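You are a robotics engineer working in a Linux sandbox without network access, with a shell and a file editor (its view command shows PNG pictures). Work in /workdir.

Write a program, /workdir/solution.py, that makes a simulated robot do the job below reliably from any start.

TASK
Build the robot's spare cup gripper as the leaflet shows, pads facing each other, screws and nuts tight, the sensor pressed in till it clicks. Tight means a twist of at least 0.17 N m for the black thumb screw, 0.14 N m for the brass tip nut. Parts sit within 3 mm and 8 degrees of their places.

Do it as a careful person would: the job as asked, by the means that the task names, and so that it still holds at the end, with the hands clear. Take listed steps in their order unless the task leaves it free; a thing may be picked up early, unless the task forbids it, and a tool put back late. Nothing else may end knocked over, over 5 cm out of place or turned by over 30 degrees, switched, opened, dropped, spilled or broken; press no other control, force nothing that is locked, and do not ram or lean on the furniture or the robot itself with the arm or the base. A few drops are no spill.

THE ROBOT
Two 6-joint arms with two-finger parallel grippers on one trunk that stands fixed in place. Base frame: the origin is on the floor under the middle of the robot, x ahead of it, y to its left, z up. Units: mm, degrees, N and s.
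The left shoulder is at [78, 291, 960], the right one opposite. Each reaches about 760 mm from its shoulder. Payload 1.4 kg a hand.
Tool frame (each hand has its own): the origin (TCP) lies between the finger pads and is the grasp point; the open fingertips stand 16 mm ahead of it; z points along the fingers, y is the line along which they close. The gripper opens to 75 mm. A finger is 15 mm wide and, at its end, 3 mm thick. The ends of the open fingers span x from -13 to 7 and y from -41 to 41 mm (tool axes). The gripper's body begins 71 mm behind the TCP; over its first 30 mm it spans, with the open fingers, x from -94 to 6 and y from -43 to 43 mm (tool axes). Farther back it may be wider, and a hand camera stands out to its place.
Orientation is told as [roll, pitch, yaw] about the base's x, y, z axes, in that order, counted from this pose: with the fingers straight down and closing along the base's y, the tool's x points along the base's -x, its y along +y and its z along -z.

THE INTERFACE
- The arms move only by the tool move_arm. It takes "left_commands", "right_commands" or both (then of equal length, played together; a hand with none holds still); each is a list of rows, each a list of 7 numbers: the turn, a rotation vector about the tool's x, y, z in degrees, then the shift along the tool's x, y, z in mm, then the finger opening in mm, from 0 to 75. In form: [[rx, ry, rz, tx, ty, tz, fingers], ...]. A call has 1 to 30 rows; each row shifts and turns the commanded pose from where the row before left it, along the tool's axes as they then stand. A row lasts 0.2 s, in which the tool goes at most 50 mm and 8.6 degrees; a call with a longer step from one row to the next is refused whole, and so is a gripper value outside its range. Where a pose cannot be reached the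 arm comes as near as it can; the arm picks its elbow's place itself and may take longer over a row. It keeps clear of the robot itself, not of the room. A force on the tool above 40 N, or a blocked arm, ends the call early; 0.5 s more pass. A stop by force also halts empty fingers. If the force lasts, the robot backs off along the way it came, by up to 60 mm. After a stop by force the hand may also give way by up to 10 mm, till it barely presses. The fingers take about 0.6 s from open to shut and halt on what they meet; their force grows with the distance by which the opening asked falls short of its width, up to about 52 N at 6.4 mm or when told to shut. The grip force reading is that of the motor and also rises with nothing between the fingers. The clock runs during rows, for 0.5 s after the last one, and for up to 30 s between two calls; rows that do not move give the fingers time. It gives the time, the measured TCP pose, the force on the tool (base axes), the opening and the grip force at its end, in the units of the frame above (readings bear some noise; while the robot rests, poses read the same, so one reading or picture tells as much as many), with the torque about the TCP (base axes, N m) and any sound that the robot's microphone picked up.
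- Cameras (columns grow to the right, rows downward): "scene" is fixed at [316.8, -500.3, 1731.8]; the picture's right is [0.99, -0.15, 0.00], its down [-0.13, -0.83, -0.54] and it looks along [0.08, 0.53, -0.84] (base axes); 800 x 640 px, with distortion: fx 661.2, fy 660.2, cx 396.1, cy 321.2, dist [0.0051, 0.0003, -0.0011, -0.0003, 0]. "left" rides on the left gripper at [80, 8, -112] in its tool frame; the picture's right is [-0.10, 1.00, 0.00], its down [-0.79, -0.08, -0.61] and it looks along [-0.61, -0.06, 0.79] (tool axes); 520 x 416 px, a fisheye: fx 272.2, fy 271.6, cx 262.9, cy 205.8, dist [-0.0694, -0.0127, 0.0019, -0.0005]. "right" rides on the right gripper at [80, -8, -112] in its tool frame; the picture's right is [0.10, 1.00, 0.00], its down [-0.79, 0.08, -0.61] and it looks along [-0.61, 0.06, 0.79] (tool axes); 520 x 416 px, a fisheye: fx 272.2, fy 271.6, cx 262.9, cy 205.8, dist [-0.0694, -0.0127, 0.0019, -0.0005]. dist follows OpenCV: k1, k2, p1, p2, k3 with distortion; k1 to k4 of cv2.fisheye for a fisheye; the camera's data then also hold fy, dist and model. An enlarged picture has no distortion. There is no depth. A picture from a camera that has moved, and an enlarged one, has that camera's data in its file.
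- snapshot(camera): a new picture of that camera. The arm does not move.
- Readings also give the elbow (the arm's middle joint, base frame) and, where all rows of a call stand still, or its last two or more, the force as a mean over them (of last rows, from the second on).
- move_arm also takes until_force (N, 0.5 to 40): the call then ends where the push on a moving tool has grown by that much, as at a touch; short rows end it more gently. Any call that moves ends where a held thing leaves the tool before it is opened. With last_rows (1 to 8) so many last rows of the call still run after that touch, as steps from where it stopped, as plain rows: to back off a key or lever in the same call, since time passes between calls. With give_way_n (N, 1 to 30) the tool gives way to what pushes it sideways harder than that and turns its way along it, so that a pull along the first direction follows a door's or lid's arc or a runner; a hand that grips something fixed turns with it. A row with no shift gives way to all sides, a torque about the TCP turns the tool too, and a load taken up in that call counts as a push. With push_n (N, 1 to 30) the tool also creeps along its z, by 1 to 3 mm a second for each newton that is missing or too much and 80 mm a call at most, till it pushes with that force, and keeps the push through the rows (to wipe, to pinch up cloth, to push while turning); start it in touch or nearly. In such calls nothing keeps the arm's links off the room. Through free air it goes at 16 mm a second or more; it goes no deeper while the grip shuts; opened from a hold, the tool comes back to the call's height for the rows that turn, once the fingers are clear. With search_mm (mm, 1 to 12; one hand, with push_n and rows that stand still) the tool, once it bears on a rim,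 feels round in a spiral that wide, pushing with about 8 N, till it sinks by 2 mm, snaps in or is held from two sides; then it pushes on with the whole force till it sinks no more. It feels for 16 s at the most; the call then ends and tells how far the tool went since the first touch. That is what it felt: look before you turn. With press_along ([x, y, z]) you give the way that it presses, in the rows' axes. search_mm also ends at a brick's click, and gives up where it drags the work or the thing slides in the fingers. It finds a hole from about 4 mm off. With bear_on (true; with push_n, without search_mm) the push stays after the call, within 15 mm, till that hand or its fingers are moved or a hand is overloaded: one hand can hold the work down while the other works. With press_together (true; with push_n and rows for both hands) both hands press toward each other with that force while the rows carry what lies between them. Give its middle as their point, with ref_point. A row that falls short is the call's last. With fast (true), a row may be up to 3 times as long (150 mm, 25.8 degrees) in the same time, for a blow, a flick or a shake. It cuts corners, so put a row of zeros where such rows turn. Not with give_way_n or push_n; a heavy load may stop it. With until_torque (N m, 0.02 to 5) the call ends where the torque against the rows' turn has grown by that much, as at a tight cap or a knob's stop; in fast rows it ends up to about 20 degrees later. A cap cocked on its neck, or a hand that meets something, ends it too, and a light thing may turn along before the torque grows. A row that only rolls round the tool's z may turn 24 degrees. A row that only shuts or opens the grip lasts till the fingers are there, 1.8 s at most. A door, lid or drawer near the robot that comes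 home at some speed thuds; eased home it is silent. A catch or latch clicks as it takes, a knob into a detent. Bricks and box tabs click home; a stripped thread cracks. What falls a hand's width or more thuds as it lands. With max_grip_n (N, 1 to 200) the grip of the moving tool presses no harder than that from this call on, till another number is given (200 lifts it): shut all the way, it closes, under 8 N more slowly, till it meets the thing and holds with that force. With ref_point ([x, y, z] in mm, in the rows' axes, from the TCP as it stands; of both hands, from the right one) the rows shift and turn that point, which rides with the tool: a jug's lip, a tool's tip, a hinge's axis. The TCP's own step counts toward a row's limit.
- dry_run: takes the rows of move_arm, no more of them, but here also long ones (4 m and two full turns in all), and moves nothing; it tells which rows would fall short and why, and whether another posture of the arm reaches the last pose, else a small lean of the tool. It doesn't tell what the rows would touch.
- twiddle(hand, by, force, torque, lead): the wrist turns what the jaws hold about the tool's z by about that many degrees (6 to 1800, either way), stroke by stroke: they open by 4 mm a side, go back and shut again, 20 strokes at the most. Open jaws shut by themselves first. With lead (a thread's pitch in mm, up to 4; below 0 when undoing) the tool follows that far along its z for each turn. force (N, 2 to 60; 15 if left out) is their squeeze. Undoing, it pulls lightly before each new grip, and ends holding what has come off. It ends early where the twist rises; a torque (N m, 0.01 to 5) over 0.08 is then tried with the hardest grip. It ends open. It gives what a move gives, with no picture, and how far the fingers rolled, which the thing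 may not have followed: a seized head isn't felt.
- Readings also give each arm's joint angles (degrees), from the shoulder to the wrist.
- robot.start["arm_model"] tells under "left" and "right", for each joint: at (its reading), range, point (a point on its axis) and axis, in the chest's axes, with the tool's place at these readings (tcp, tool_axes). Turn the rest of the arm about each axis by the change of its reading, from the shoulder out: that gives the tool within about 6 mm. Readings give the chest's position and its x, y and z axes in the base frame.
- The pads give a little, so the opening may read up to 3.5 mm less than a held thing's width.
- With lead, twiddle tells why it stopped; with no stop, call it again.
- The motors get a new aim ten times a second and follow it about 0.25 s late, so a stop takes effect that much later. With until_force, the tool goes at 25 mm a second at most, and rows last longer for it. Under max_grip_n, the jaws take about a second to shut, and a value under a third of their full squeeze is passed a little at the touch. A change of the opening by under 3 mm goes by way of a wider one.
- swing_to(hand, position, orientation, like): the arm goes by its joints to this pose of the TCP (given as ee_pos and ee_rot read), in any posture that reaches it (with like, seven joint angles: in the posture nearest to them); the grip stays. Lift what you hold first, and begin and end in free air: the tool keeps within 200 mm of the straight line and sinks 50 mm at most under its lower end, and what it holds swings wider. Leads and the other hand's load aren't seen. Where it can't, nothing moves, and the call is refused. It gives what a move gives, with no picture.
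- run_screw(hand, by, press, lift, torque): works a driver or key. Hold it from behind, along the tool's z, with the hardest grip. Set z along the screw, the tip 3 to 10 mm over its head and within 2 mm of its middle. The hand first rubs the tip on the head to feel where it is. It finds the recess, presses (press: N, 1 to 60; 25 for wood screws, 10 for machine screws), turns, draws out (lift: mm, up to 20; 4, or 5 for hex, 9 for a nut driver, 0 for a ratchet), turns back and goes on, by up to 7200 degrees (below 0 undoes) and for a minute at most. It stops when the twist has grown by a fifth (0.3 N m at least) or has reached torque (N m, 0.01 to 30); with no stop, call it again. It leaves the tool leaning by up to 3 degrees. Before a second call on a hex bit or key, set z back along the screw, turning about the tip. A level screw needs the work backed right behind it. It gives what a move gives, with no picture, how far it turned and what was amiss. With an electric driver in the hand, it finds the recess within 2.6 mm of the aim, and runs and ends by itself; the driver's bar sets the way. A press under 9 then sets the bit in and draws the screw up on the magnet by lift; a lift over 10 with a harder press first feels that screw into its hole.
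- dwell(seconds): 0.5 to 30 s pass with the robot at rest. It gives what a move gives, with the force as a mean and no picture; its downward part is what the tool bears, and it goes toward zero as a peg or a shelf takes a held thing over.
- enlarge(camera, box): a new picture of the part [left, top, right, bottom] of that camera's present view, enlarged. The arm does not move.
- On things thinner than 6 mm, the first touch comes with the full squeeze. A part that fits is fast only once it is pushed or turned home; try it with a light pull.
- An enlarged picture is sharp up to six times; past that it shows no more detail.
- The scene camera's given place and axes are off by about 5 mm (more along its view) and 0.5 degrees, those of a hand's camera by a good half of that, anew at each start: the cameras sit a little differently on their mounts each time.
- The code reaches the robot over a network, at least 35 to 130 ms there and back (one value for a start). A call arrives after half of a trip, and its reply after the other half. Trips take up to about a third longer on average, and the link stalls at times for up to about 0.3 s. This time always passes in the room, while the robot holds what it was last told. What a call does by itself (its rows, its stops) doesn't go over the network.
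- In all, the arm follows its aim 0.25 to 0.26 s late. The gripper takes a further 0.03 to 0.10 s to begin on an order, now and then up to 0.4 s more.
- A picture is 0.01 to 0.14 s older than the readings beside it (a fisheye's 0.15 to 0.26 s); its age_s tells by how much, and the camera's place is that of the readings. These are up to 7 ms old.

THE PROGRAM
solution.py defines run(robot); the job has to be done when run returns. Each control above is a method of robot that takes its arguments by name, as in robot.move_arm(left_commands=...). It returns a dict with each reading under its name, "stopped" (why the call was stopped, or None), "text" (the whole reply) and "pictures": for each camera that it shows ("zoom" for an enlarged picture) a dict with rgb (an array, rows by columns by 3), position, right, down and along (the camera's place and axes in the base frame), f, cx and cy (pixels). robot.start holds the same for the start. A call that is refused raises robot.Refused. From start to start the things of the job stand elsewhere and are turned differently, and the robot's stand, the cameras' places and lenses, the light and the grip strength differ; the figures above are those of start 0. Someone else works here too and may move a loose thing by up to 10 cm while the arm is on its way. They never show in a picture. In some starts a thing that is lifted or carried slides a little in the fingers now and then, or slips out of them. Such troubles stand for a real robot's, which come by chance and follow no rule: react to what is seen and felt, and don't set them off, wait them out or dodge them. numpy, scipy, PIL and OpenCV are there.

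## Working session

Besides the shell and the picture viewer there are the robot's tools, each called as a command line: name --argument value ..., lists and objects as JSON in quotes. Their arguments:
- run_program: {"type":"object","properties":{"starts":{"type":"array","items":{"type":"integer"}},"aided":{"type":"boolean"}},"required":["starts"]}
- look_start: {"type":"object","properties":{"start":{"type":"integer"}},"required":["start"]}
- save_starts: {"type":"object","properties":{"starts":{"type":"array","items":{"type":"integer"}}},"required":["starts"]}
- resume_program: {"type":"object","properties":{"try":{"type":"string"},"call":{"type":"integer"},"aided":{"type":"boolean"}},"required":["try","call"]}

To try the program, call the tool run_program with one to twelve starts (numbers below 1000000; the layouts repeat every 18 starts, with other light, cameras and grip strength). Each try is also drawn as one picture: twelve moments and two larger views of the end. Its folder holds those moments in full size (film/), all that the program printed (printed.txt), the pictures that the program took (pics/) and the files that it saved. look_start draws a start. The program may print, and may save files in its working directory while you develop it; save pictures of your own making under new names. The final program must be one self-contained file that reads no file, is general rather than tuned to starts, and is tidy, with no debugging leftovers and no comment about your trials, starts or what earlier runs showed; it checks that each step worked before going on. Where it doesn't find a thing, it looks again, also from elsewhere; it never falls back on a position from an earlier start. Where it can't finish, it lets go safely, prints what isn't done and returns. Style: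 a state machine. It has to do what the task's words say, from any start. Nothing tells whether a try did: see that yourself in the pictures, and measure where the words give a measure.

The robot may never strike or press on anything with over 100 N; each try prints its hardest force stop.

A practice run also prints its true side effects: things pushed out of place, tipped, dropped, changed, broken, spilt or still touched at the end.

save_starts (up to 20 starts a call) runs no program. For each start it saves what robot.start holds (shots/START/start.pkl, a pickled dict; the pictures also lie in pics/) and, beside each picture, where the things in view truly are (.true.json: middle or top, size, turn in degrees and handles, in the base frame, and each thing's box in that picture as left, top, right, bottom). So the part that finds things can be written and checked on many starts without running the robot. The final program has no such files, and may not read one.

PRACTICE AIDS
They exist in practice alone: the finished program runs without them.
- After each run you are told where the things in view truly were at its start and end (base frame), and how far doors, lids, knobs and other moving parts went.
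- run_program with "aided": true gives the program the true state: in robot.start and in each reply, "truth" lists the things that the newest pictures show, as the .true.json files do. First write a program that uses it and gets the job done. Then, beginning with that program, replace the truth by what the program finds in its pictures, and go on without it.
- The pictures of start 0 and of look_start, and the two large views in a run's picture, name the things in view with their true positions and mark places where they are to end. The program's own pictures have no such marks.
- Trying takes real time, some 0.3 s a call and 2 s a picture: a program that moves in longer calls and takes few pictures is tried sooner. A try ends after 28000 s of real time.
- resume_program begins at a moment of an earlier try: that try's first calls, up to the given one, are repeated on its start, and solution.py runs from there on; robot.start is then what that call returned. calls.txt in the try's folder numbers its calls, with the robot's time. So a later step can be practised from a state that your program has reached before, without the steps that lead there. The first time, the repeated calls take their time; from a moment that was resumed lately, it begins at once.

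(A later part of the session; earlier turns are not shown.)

View /workdir/view/leaf.png

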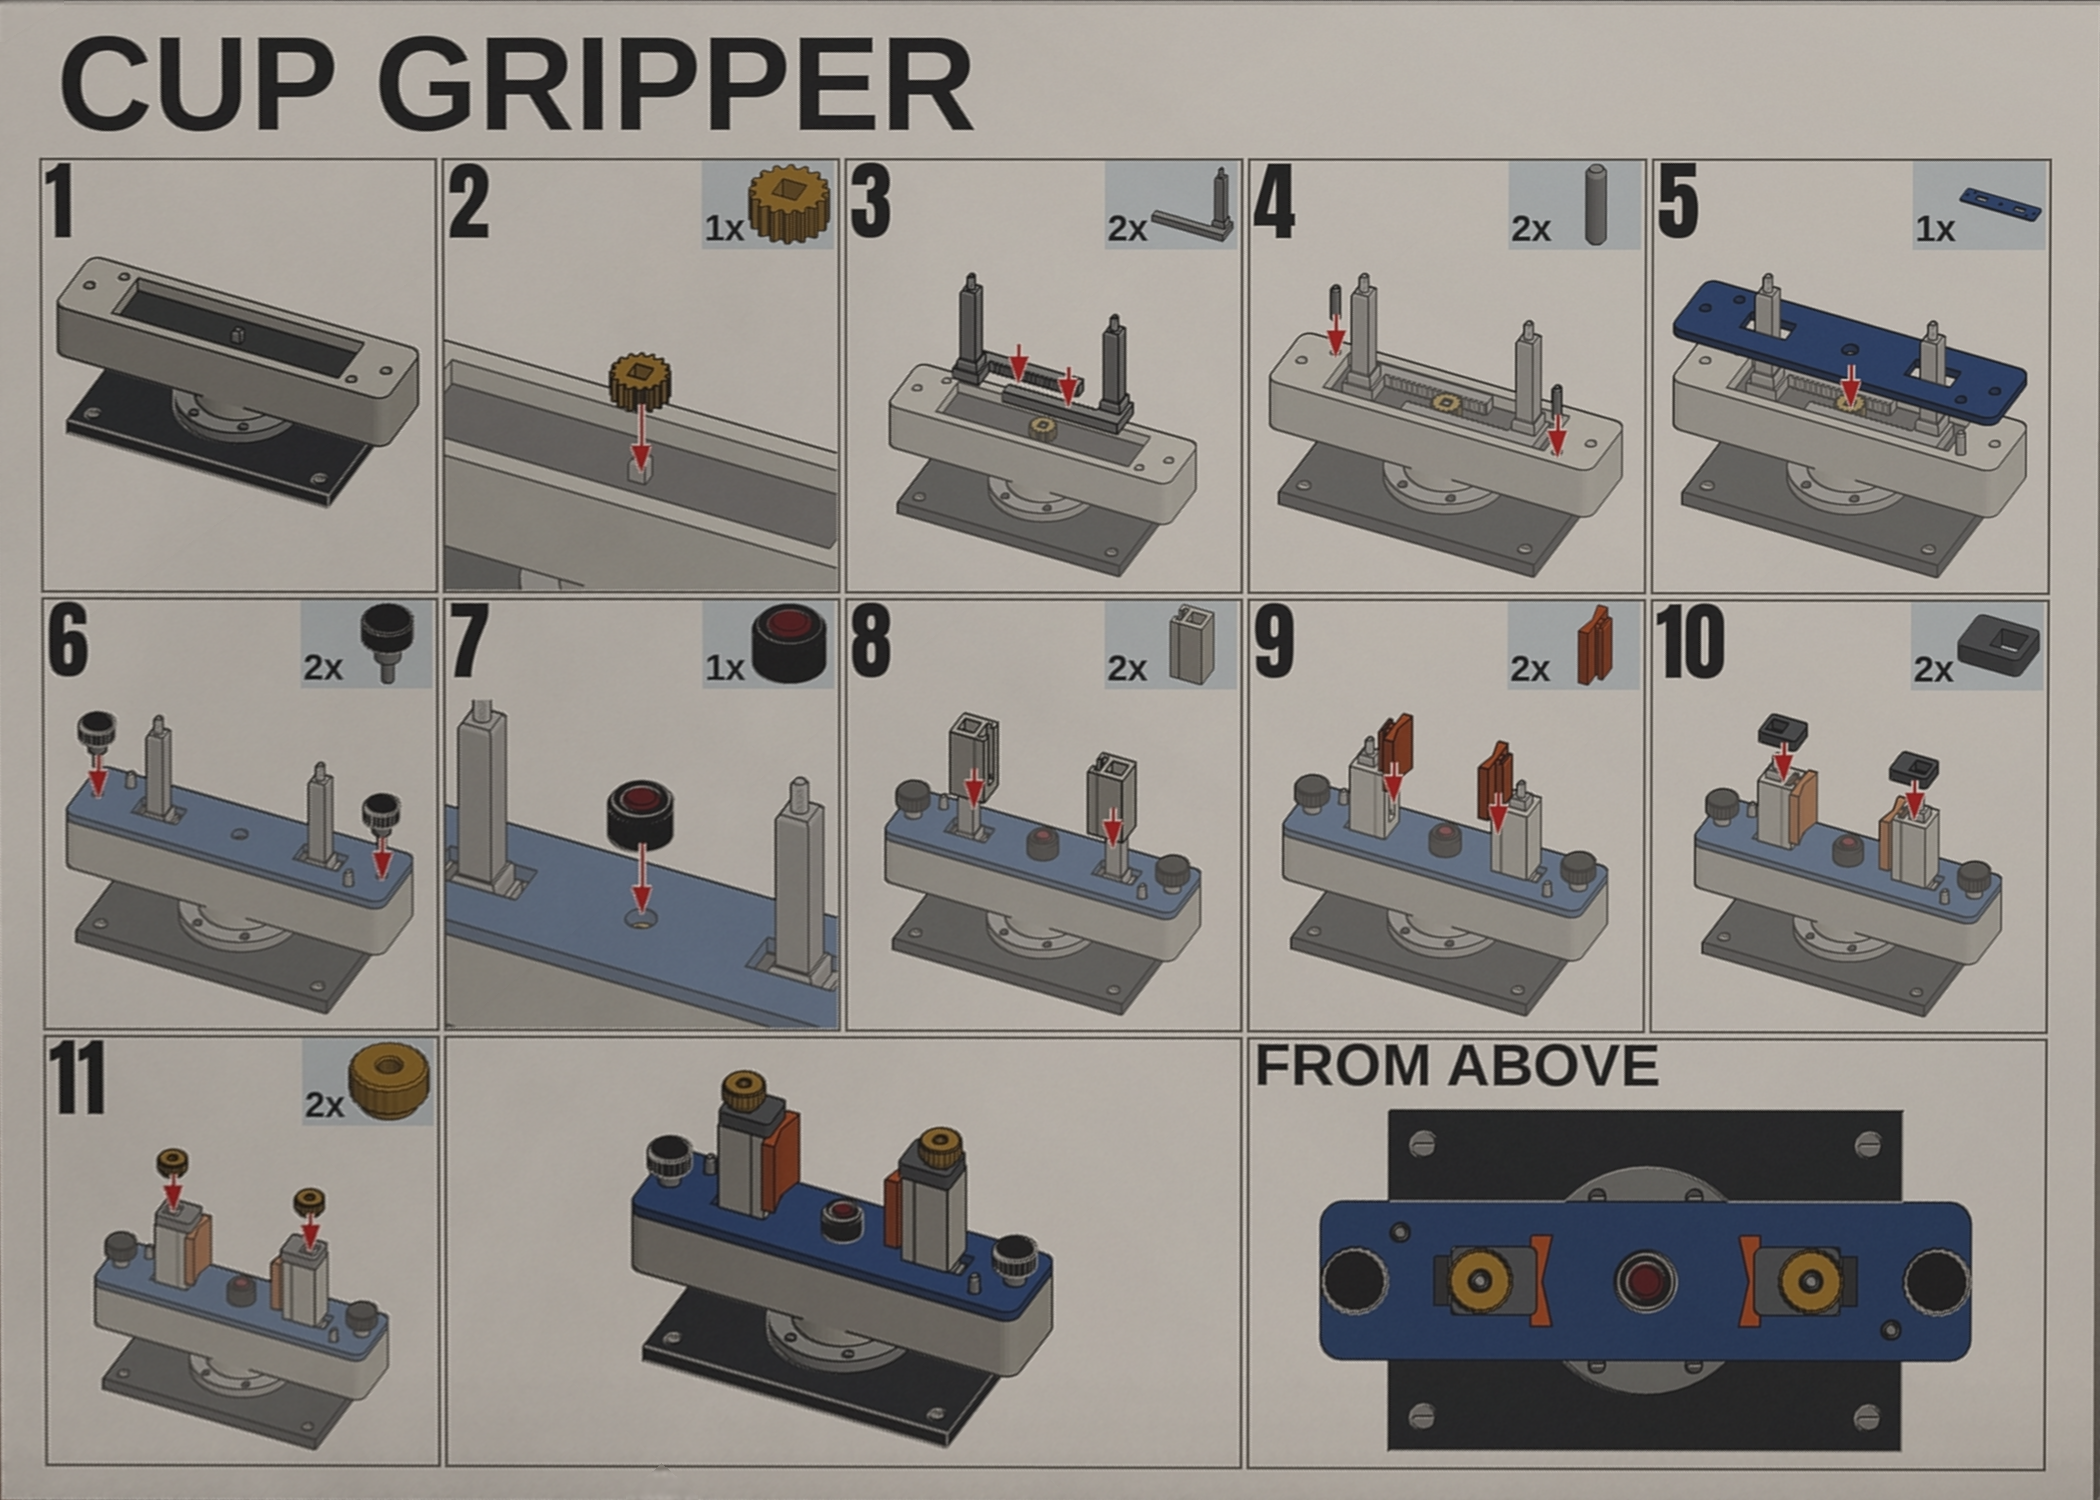

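View /workdir/runs/001_start0/pics/009_zoom.png

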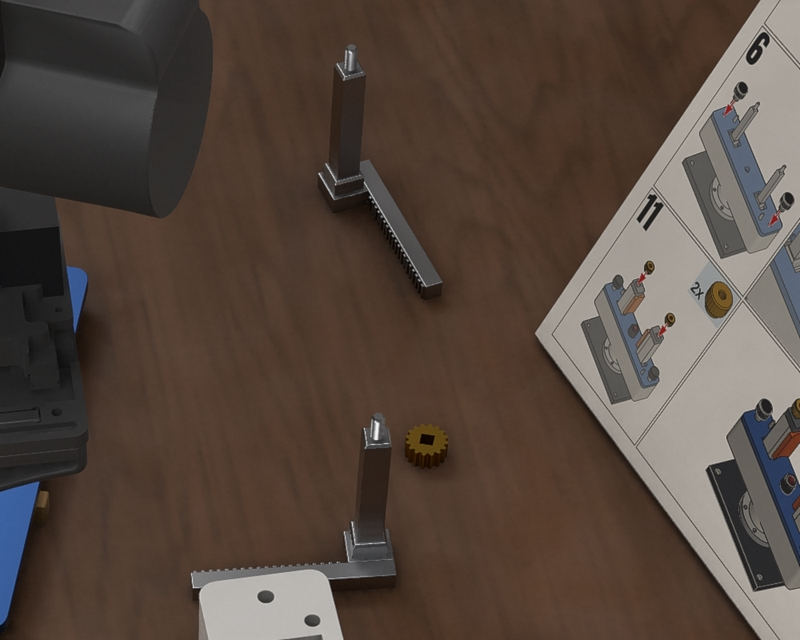

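View /workdir/runs/001_start0/pics/010_zoom.png

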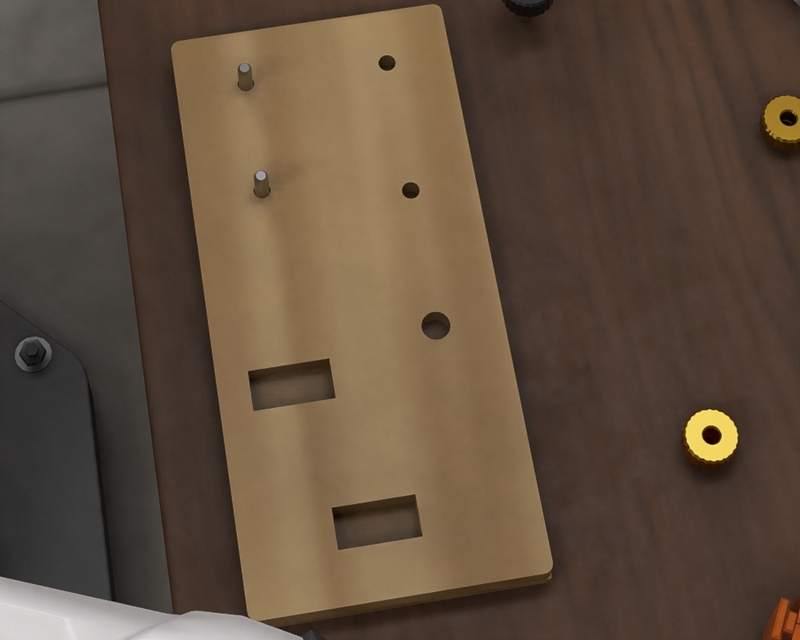

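View /workdir/runs/001_start0/pics/011_zoom.png

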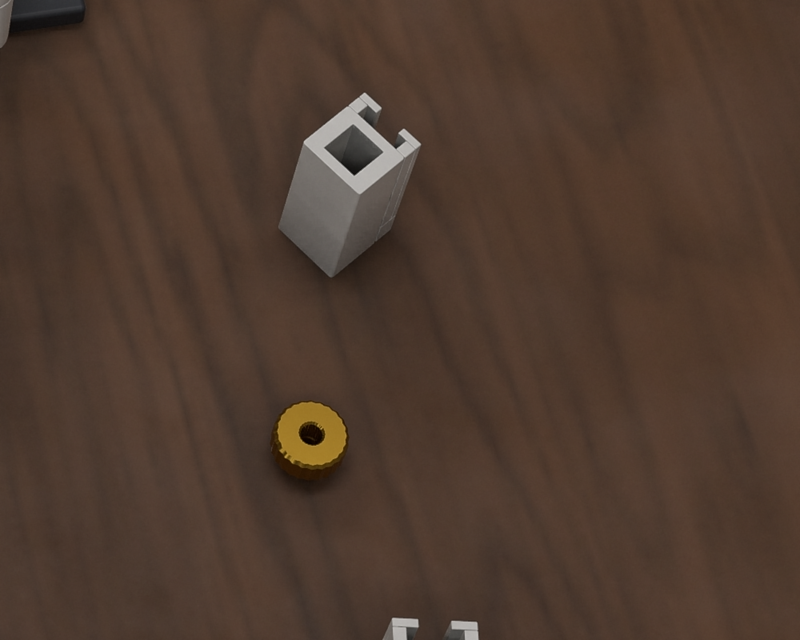

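View /workdir/runs/001_start0/pics/012_zoom.png

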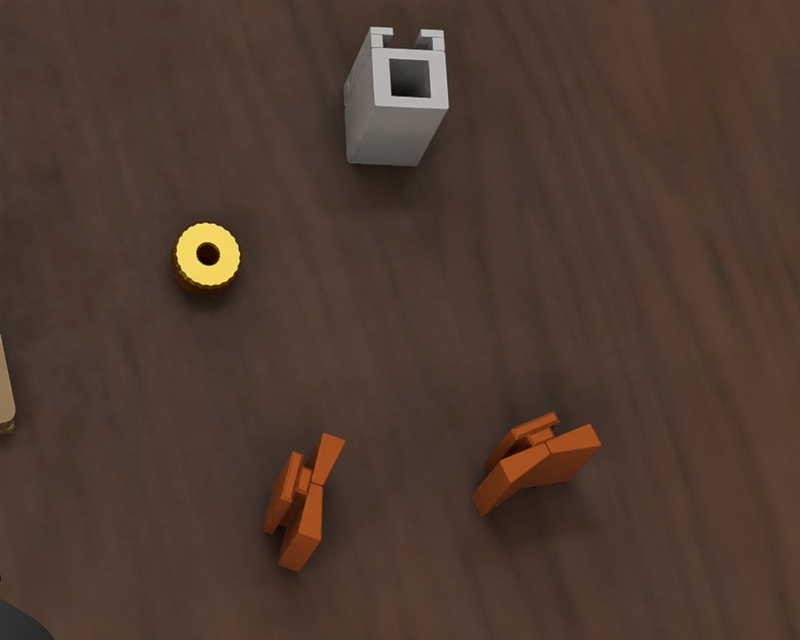

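```bash
cd /workdir && python3 - <<'EOF'
import cv2, numpy as np, pickle
for k in range(2):
    ims=[]
    for i in range(9*k,9*k+9):
        s=pickle.load(open(f'shots/{i}/start.pkl','rb'))
        im=cv2.cvtColor(s['pictures']['scene']['rgb'],cv2.COLOR_RGB2BGR)
        im=cv2.resize(im,(600,480),interpolation=cv2.INTER_AREA)
        cv2.putText(im,str(i),(10,30),0,1,(0,255,255),2)
        ims.append(im)
        p=s['pictures']['scene']
        print(i,p['position'],p['along'],p['f'],s['chest position'],s['left_ee_pos'],s['right_ee_pos'], s['pictures']['left']['f'])
    cv2.imwrite(f'view/starts{k}.jpg',np.vstack([np.hstack(ims[j:j+3]) for j in (0,3,6)]))
EOF
```

```text
0 [ 316.8 -500.3 1731.8] [ 0.0809  0.5298 -0.8443] 661.2 [0.2, -0.2, 959.9] [299.1, 151.8, 1028.7] [278.5, -430.0, 983.0] 272.2
1 [  50.   804.4 1399.5] [ 0.3615 -0.6839 -0.6338] 732.8 [-0.1, -0.0, 960.0] [324.9, 228.2, 1015.9] [267.4, -64.9, 985.0] 272.2
2 [ 126.8 -593.3 1643.3] [ 0.32    0.4703 -0.8225] 854.2 [0.1, 0.1, 960.0] [274.2, 17.3, 985.3] [210.5, -511.4, 984.3] 272.2
3 [ 427.2  710.6 1669.7] [ 0.0846 -0.6097 -0.7881] 855.1 [0.0, 0.1, 959.9] [288.8, 419.8, 1005.4] [291.3, -163.4, 985.1] 272.2
4 [  27.5 -427.9 1713.1] [ 0.3913  0.5407 -0.7447] 855.1 [0.0, -0.0, 960.1] [300.3, 257.6, 985.0] [291.1, -410.7, 1005.8] 272.2
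5 [ -16.1  270.8 2137.5] [ 0.3233 -0.1761 -0.9298] 855.1 [0.1, 0.1, 959.9] [310.0, 130.8, 985.1] [297.4, -154.6, 984.9] 272.2
6 [ 100.7 -793.9 1247.6] [ 0.2862  0.835  -0.47  ] 790.9 [-0.2, -0.1, 960.0] [310.1, 124.4, 985.6] [314.6, -113.6, 985.6] 272.2
7 [  179.1 -1068.3  1704.6] [ 0.1976  0.7081 -0.6779] 855.1 [0.1, -0.0, 960.0] [309.7, 125.3, 985.5] [289.0, -166.8, 1006.4] 272.2
8 [ 203.9 -913.5 1602.1] [ 0.1466  0.7883 -0.5975] 855.1 [-0.2, -0.1, 960.1] [354.3, 226.6, 985.0] [272.5, -15.4, 985.8] 272.2
9 [ 393.6 1166.6 1725.6] [ 0.0875 -0.7333 -0.6742] 855.1 [0.0, -0.3, 960.1] [297.6, 154.7, 985.3] [260.5, -463.9, 985.4] 272.2
10 [ -53.  -898.2 1552.8] [ 0.4694  0.5353 -0.7022] 855.1 [0.2, -0.0, 959.9] [271.7, -28.2, 985.9] [281.6, -312.3, 985.0] 272.2
11 [ 237.5  781.6 1451.9] [ 0.2828 -0.7204 -0.6333] 670.0 [-0.2, -0.1, 960.1] [272.4, 37.2, 985.3] [277.0, -186.9, 1021.7] 272.2
12 [ 156.7  842.6 1471.6] [ 0.2742 -0.6926 -0.6671] 740.0 [-0.1, 0.0, 960.0] [258.3, 87.6, 1011.5] [249.9, -469.8, 1003.9] 272.2
13 [   99.7 -1019.4  1633.1] [ 0.2141  0.7347 -0.6438] 855.1 [0.0, -0.1, 960.0] [289.2, 166.7, 985.3] [310.7, -123.0, 985.6] 272.2
14 [ 592.8 -276.2 1509.7] [-0.2771  0.6265 -0.7285] 763.2 [0.1, -0.1, 959.9] [262.9, 371.1, 984.8] [270.0, 37.5, 985.6] 272.2
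15 [ 119.4  943.6 1883.7] [ 0.2724 -0.5588 -0.7833] 855.1 [-0.1, -0.1, 959.9] [320.8, 234.5, 984.9] [260.7, -80.6, 985.5] 272.2
16 [ 384.   684.  1690.8] [ 0.075  -0.6161 -0.7841] 855.1 [0.0, -0.1, 960.0] [265.2, 449.7, 982.8] [300.8, -144.2, 985.2] 272.2
17 [ 425.2 -564.5 1677.9] [ 0.0999  0.5775 -0.8103] 785.4 [0.1, 0.1, 960.1] [294.0, 162.4, 985.1] [281.5, -427.7, 983.0] 272.2
```

View /workdir/view/starts0.jpg

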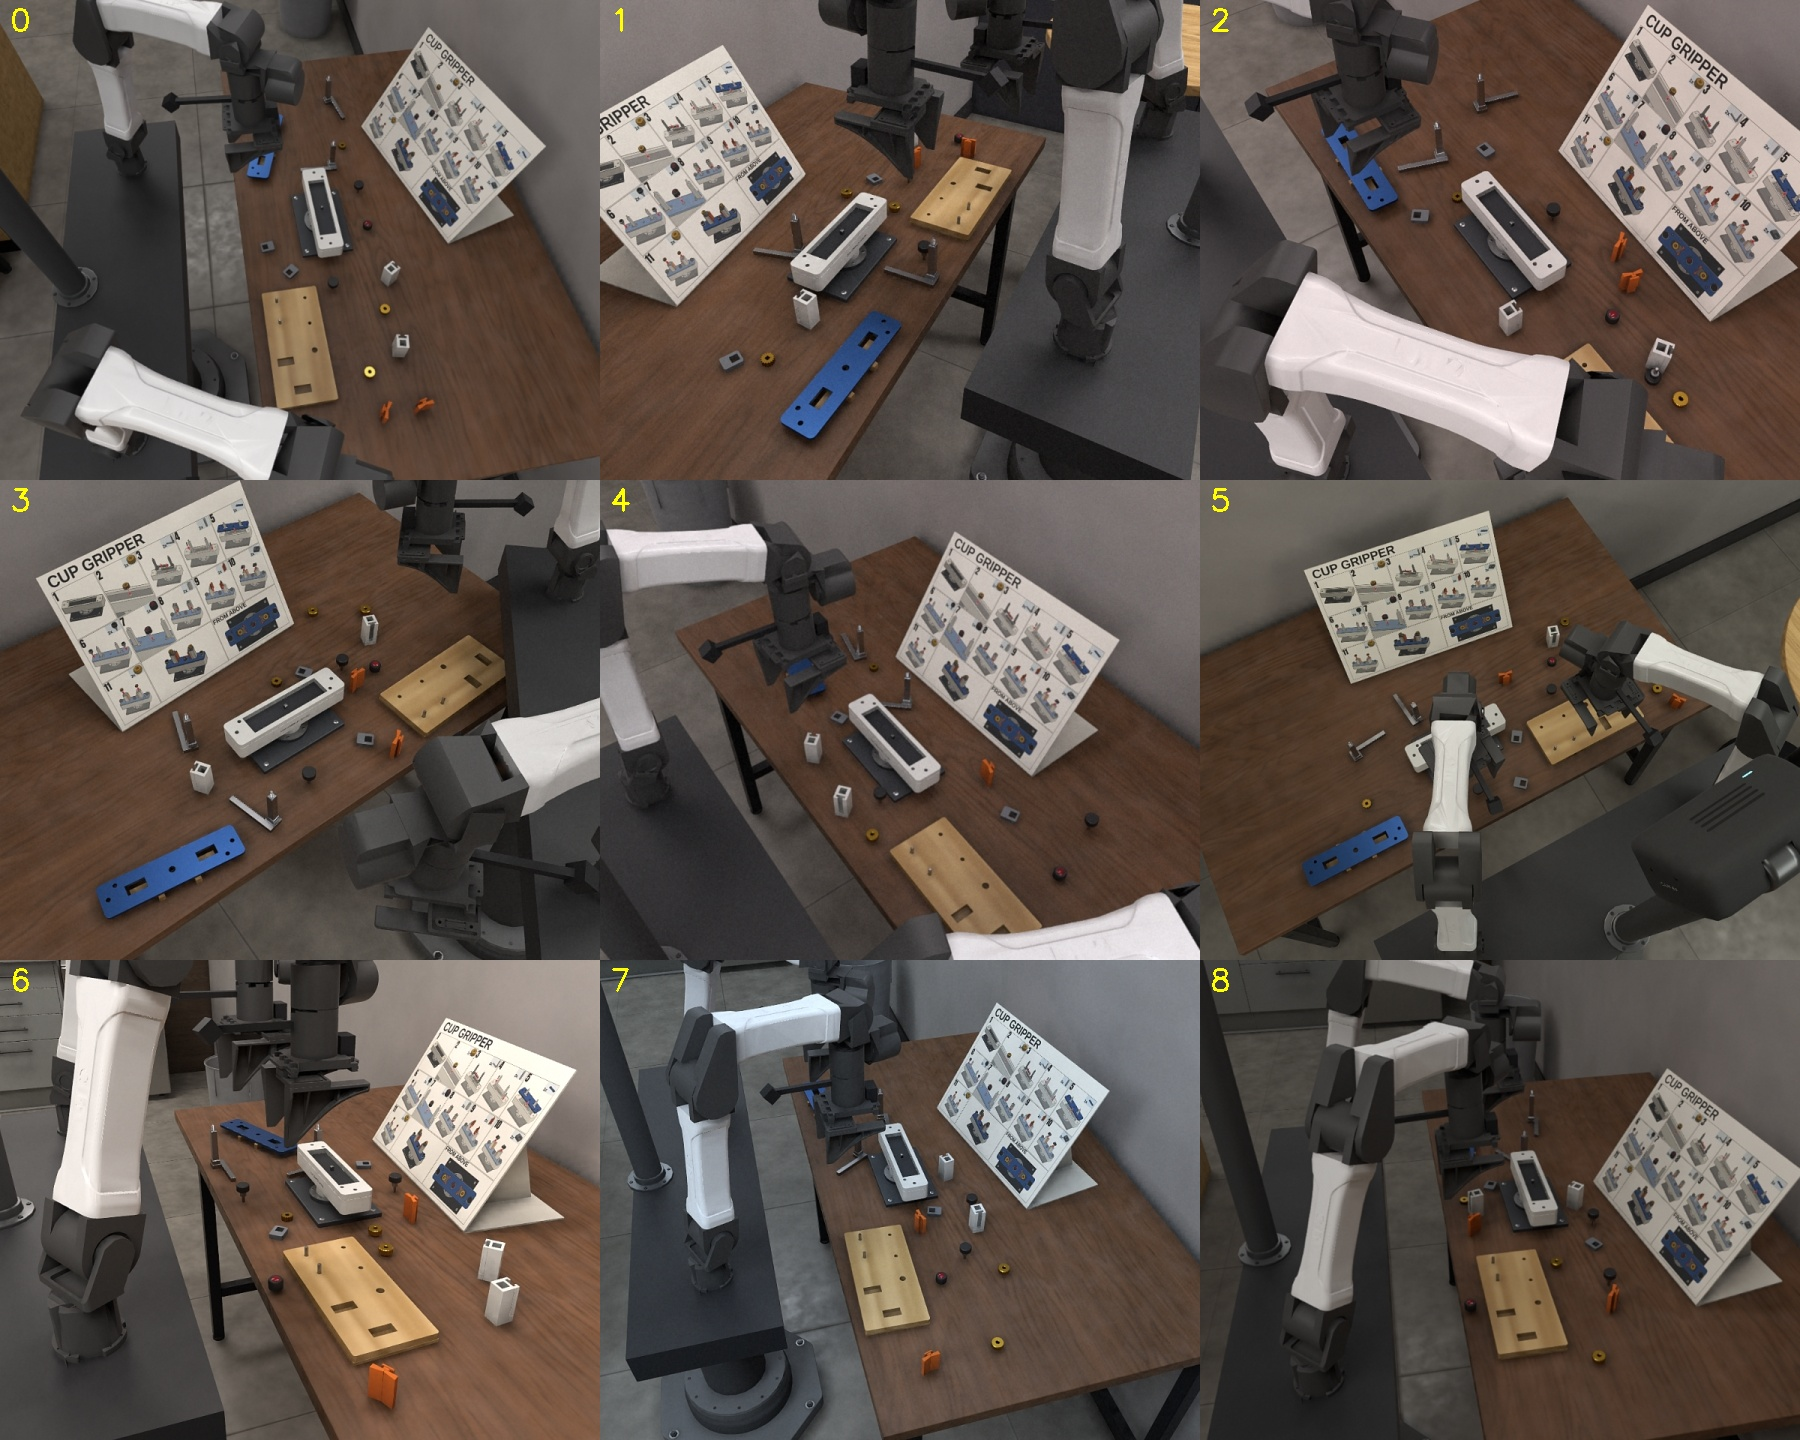

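View /workdir/view/starts1.jpg

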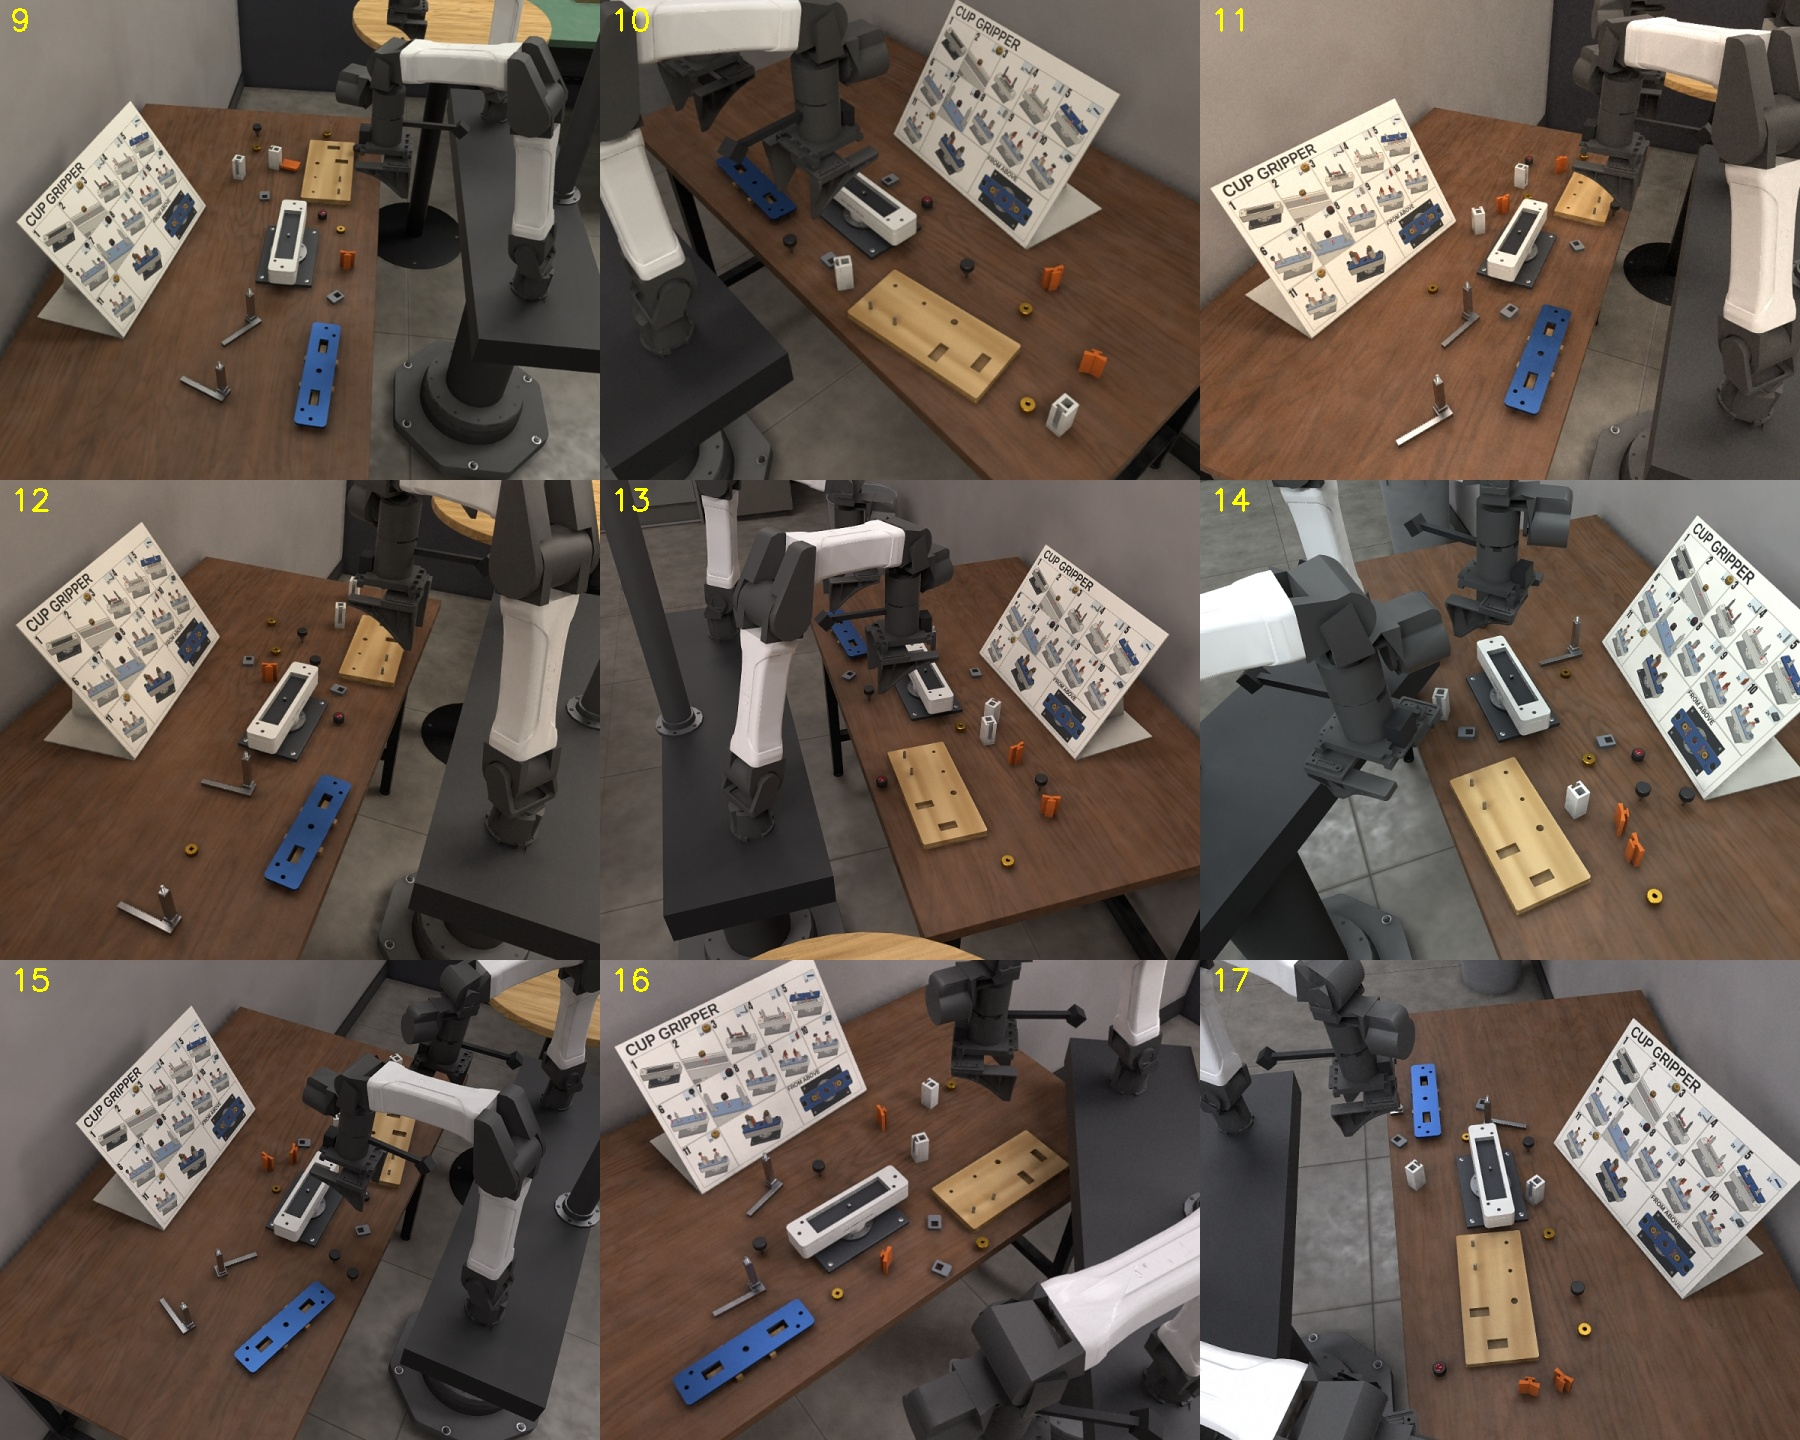

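```bash
cd /workdir && cat > dev/truths.py <<'EOF'
import json, sys, numpy as np
def things(i):
    T={}
    for c in ('scene','left','right'):
        for t in json.load(open(f'shots/{i}/pics/000_{c}.true.json'))['things']:
            T[(t['name'],tuple(t['centre']))]=t
    return list(T.values())
if __name__=='__main__':
    import collections
    allp=collections.defaultdict(list)
    for i in map(int,sys.argv[1:]):
        T=things(i)
        print(i,len(T),[ (t['name'],t['centre'],t['tilt'],t['size'],t['yaw']) for t in T if t['tilt']>0], set(t['foot_top_z'][0] for t in T), set(k for t in T for k in t)-{'name','centre','size','yaw','tilt','foot_top_z','box'})
        for t in T: allp[t['name']].append(t['centre']+[t['yaw']]+t['size'])
    for n,p in allp.items():
        p=np.array(p); print(n,len(p),p.min(0),p.max(0))
EOF
python3 dev/truths.py $(seq 0 17)
```

```text
0 16 [] {752.0, 746.0, 740.0} set()
1 16 [] {752.0, 746.0, 740.0} set()
2 16 [('black thumb screw', [517.0, -415.0, 758.0], 180, [24.0, 24.0, 36.0], -157.0)] {752.0, 746.0, 740.0} set()
3 16 [] {752.0, 746.0, 740.0} set()
4 16 [] {752.0, 746.0, 740.0} set()
5 16 [] {752.0, 746.0, 740.0} set()
6 16 [] {752.0, 746.0, 740.0} set()
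7 16 [] {752.0, 746.0, 740.0} set()
8 16 [] {752.0, 746.0, 740.0} set()
9 16 [('orange pad', [568.0, -179.0, 747.0], 90, [15.0, 32.0, 45.0], -103.0)] {752.0, 746.0, 740.0} set()
10 16 [] {752.0, 746.0, 740.0} set()
11 16 [] {752.0, 746.0, 740.0} set()
12 16 [] {752.0, 746.0, 740.0} set()
13 16 [] {752.0, 746.0, 740.0} set()
14 16 [] {752.0, 746.0, 740.0} set()
15 16 [('cup sensor', [375.0, 66.0, 750.0], 180, [22.0, 22.0, 20.0], -147.0)] {752.0, 746.0, 740.0} set()
16 16 [] {752.0, 746.0, 740.0} set()
17 16 [] {752.0, 746.0, 740.0} set()
brass pinion 18 [ 334.  -91.  745. -169.   19.   19.    9.] [601. 558. 745. 179.  19.  19.   9.]
blue cover 18 [  40.   10.  755. -143.  228.   56.    6.] [681. 576. 755. -51. 228.  56.   6.]
jaw rack 36 [ 152.  -30.  786. -178.   93.   28.   93.] [732. 675. 786. 176.  93.  28.  93.]
steel dowel 36 [ 271. -430.  759. -135.    6.    6.   26.] [476. 227. 759. -41.   6.   6.  26.]
white finger 36 [ 200. -707.  768. -176.   27.   24.   56.] [692. 363. 768. 179.  27.  24.  56.]
orange pad 36 [ 323. -682.  747. -167.   15.   32.   45.] [617. 255. 762. 167.  15.  32.  45.]
grey tip plate 36 [ 263. -245.  744. -180.   30.   24.    9.] [635. 470. 744. 178.  30.  24.   9.]
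cup sensor 18 [ 301. -371.  750. -179.   22.   22.   20.] [590. 403. 750. 174.  22.  22.  20.]
black thumb screw 36 [ 317. -427.  758. -173.   24.   24.   36.] [698. 338. 758. 167.  24.  24.  36.]
brass tip nut 18 [ 313. -545.  747. -154.   22.   22.   14.] [652. 361. 747. 153.  22.  22.  14.]
```

save_starts --starts '[18,20,27,33,38,45,51,19]'

```text
shots/18: start.pkl, pics/000_scene.true.json, pics/000_right.true.json, pics/000_left.true.json
shots/20: start.pkl, pics/000_scene.true.json, pics/000_right.true.json, pics/000_left.true.json
shots/27: start.pkl, pics/000_scene.true.json, pics/000_right.true.json, pics/000_left.true.json
shots/33: start.pkl, pics/000_scene.true.json, pics/000_right.true.json, pics/000_left.true.json
shots/38: start.pkl, pics/000_scene.true.json, pics/000_right.true.json, pics/000_left.true.json
shots/45: start.pkl, pics/000_scene.true.json, pics/000_right.true.json, pics/000_left.true.json
shots/51: start.pkl, pics/000_scene.true.json, pics/000_right.true.json, pics/000_left.true.json
shots/19: start.pkl, pics/000_scene.true.json, pics/000_right.true.json, pics/000_left.true.json
```

```bash
cd /workdir && python3 dev/truths.py 18 19 20 27 33 38 45 51 | head -8; python3 - <<'EOF'
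import pickle,sys
sys.path.insert(0,'dev')
from truths import things
for i in (0,18,1,19,2,20,38):
    s=pickle.load(open(f'shots/{i}/start.pkl','rb'))
    p=s['pictures']['scene']; q=s['pictures']['left']
    print(i,p['position'],p['f'],p['cx'],p['dist'],s['left_ee_pos'],q['f'],q['cx'],q['dist'],[ (t['centre'],t['yaw']) for t in things(i)[:2]])
import numpy as np
import cv2
W=600
ims=[]
for i in range(18):
    im=np.full((330,W,3),255,np.uint8)
    def P(x,y): return (int(W/2-y*0.38),int(320-x*0.38))
    for sy in (300,-300):
        cv2.circle(im,P(60,sy),4,(0,0,0),-1); cv2.circle(im,P(60,sy),int(560*.38),(180,180,180),1)
    col={'brass pinion':(0,200,200),'blue cover':(255,0,0),'jaw rack':(120,120,120),'steel dowel':(0,150,0),'white finger':(255,0,255),'orange pad':(0,120,255),'grey tip plate':(200,200,0),'cup sensor':(0,0,255),'black thumb screw':(0,0,0),'brass tip nut':(0,100,120)}
    for t in things(i):
        cv2.circle(im,P(*t['centre'][:2]),5,col[t['name']],-1)
    cv2.putText(im,str(i),(10,30),0,1,(0,0,0),2)
    ims.append(im)
    print(i, max(min(np.hypot(t['centre'][0]-60,t['centre'][1]-sy) for sy in (300,-300)) for t in things(i)))
cv2.imwrite('view/lay.png',np.vstack([np.hstack(ims[j:j+3]) for j in range(0,18,3)]))
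EOF
```

```text
18 16 [] {752.0, 746.0, 740.0} set()
19 16 [] {752.0, 746.0, 740.0} set()
20 16 [('black thumb screw', [517.0, -415.0, 758.0], 180, [24.0, 24.0, 36.0], -157.0)] {752.0, 746.0, 740.0} set()
27 16 [('orange pad', [568.0, -179.0, 747.0], 90, [15.0, 32.0, 45.0], -103.0)] {752.0, 746.0, 740.0} set()
33 16 [('cup sensor', [375.0, 66.0, 750.0], 180, [22.0, 22.0, 20.0], -147.0)] {752.0, 746.0, 740.0} set()
38 16 [('black thumb screw', [517.0, -415.0, 758.0], 180, [24.0, 24.0, 36.0], -157.0)] {752.0, 746.0, 740.0} set()
45 16 [('orange pad', [568.0, -179.0, 747.0], 90, [15.0, 32.0, 45.0], -103.0)] {752.0, 746.0, 740.0} set()
51 16 [('cup sensor', [375.0, 66.0, 750.0], 180, [22.0, 22.0, 20.0], -147.0)] {752.0, 746.0, 740.0} set()
0 [ 316.8 -500.3 1731.8] 661.2 396.1 [ 0.0051  0.0003 -0.0011 -0.0003  0.    ] [299.1, 151.8, 1028.7] 272.2 262.9 [-0.0694 -0.0127  0.0019 -0.0005] [([582.0, 383.0, 745.0], 159.0), ([380.0, 412.0, 755.0], -108.0)]
18 [ 446.1 -687.1 1564.7] 694.8 396.1 [ 0.0051  0.0003 -0.0011 -0.0003  0.    ] [294.1, 161.4, 985.0] 272.2 262.9 [-0.0694 -0.0127  0.0019 -0.0005] [([582.0, 383.0, 745.0], 159.0), ([380.0, 412.0, 755.0], -108.0)]
1 [  50.   804.4 1399.5] 732.8 396.1 [ 0.0051  0.0003 -0.0011 -0.0003  0.    ] [324.9, 228.2, 1015.9] 272.2 262.9 [-0.0694 -0.0127  0.0019 -0.0005] [([460.0, 443.0, 745.0], 81.0), ([345.0, 411.0, 755.0], -93.0)]
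19 [ 273.1 -723.5 1252.5] 685.5 396.1 [ 0.0051  0.0003 -0.0011 -0.0003  0.    ] [304.1, 252.2, 985.0] 272.2 262.9 [-0.0694 -0.0127  0.0019 -0.0005] [([460.0, 443.0, 745.0], 81.0), ([345.0, 411.0, 755.0], -93.0)]
2 [ 126.8 -593.3 1643.3] 854.2 396.1 [ 0.0051  0.0003 -0.0011 -0.0003  0.    ] [274.2, 17.3, 985.3] 272.2 262.9 [-0.0694 -0.0127  0.0019 -0.0005] [([458.0, 36.0, 745.0], -81.0), ([347.0, 199.0, 755.0], -93.0)]
20 [ 133.7 -318.9 1800.5] 768.0 396.1 [ 0.0051  0.0003 -0.0011 -0.0003  0.    ] [295.1, 402.2, 982.2] 272.2 262.9 [-0.0694 -0.0127  0.0019 -0.0005] [([458.0, 36.0, 745.0], -81.0), ([347.0, 199.0, 755.0], -93.0)]
38 [  43.  -767.7 1363.5] 855.1 396.1 [ 0.0051  0.0003 -0.0011 -0.0003  0.    ] [273.4, 24.5, 985.4] 272.2 262.9 [-0.0694 -0.0127  0.0019 -0.0005] [([458.0, 36.0, 745.0], -81.0), ([347.0, 199.0, 755.0], -93.0)]
0 606.8714855716983
1 559.4899462903691
2 602.0506623200409
3 717.3458022460297
4 632.1835176592316
5 582.1932668796505
6 594.7343944989225
7 586.9412236331675
8 575.5666772842222
9 654.7251331665831
10 596.78136700135
11 589.1434460299122
12 623.4629098831782
13 584.969229960004
14 592.220398162711
15 596.4830257433987
16 722.357252334328
17 610.9680842728203
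```

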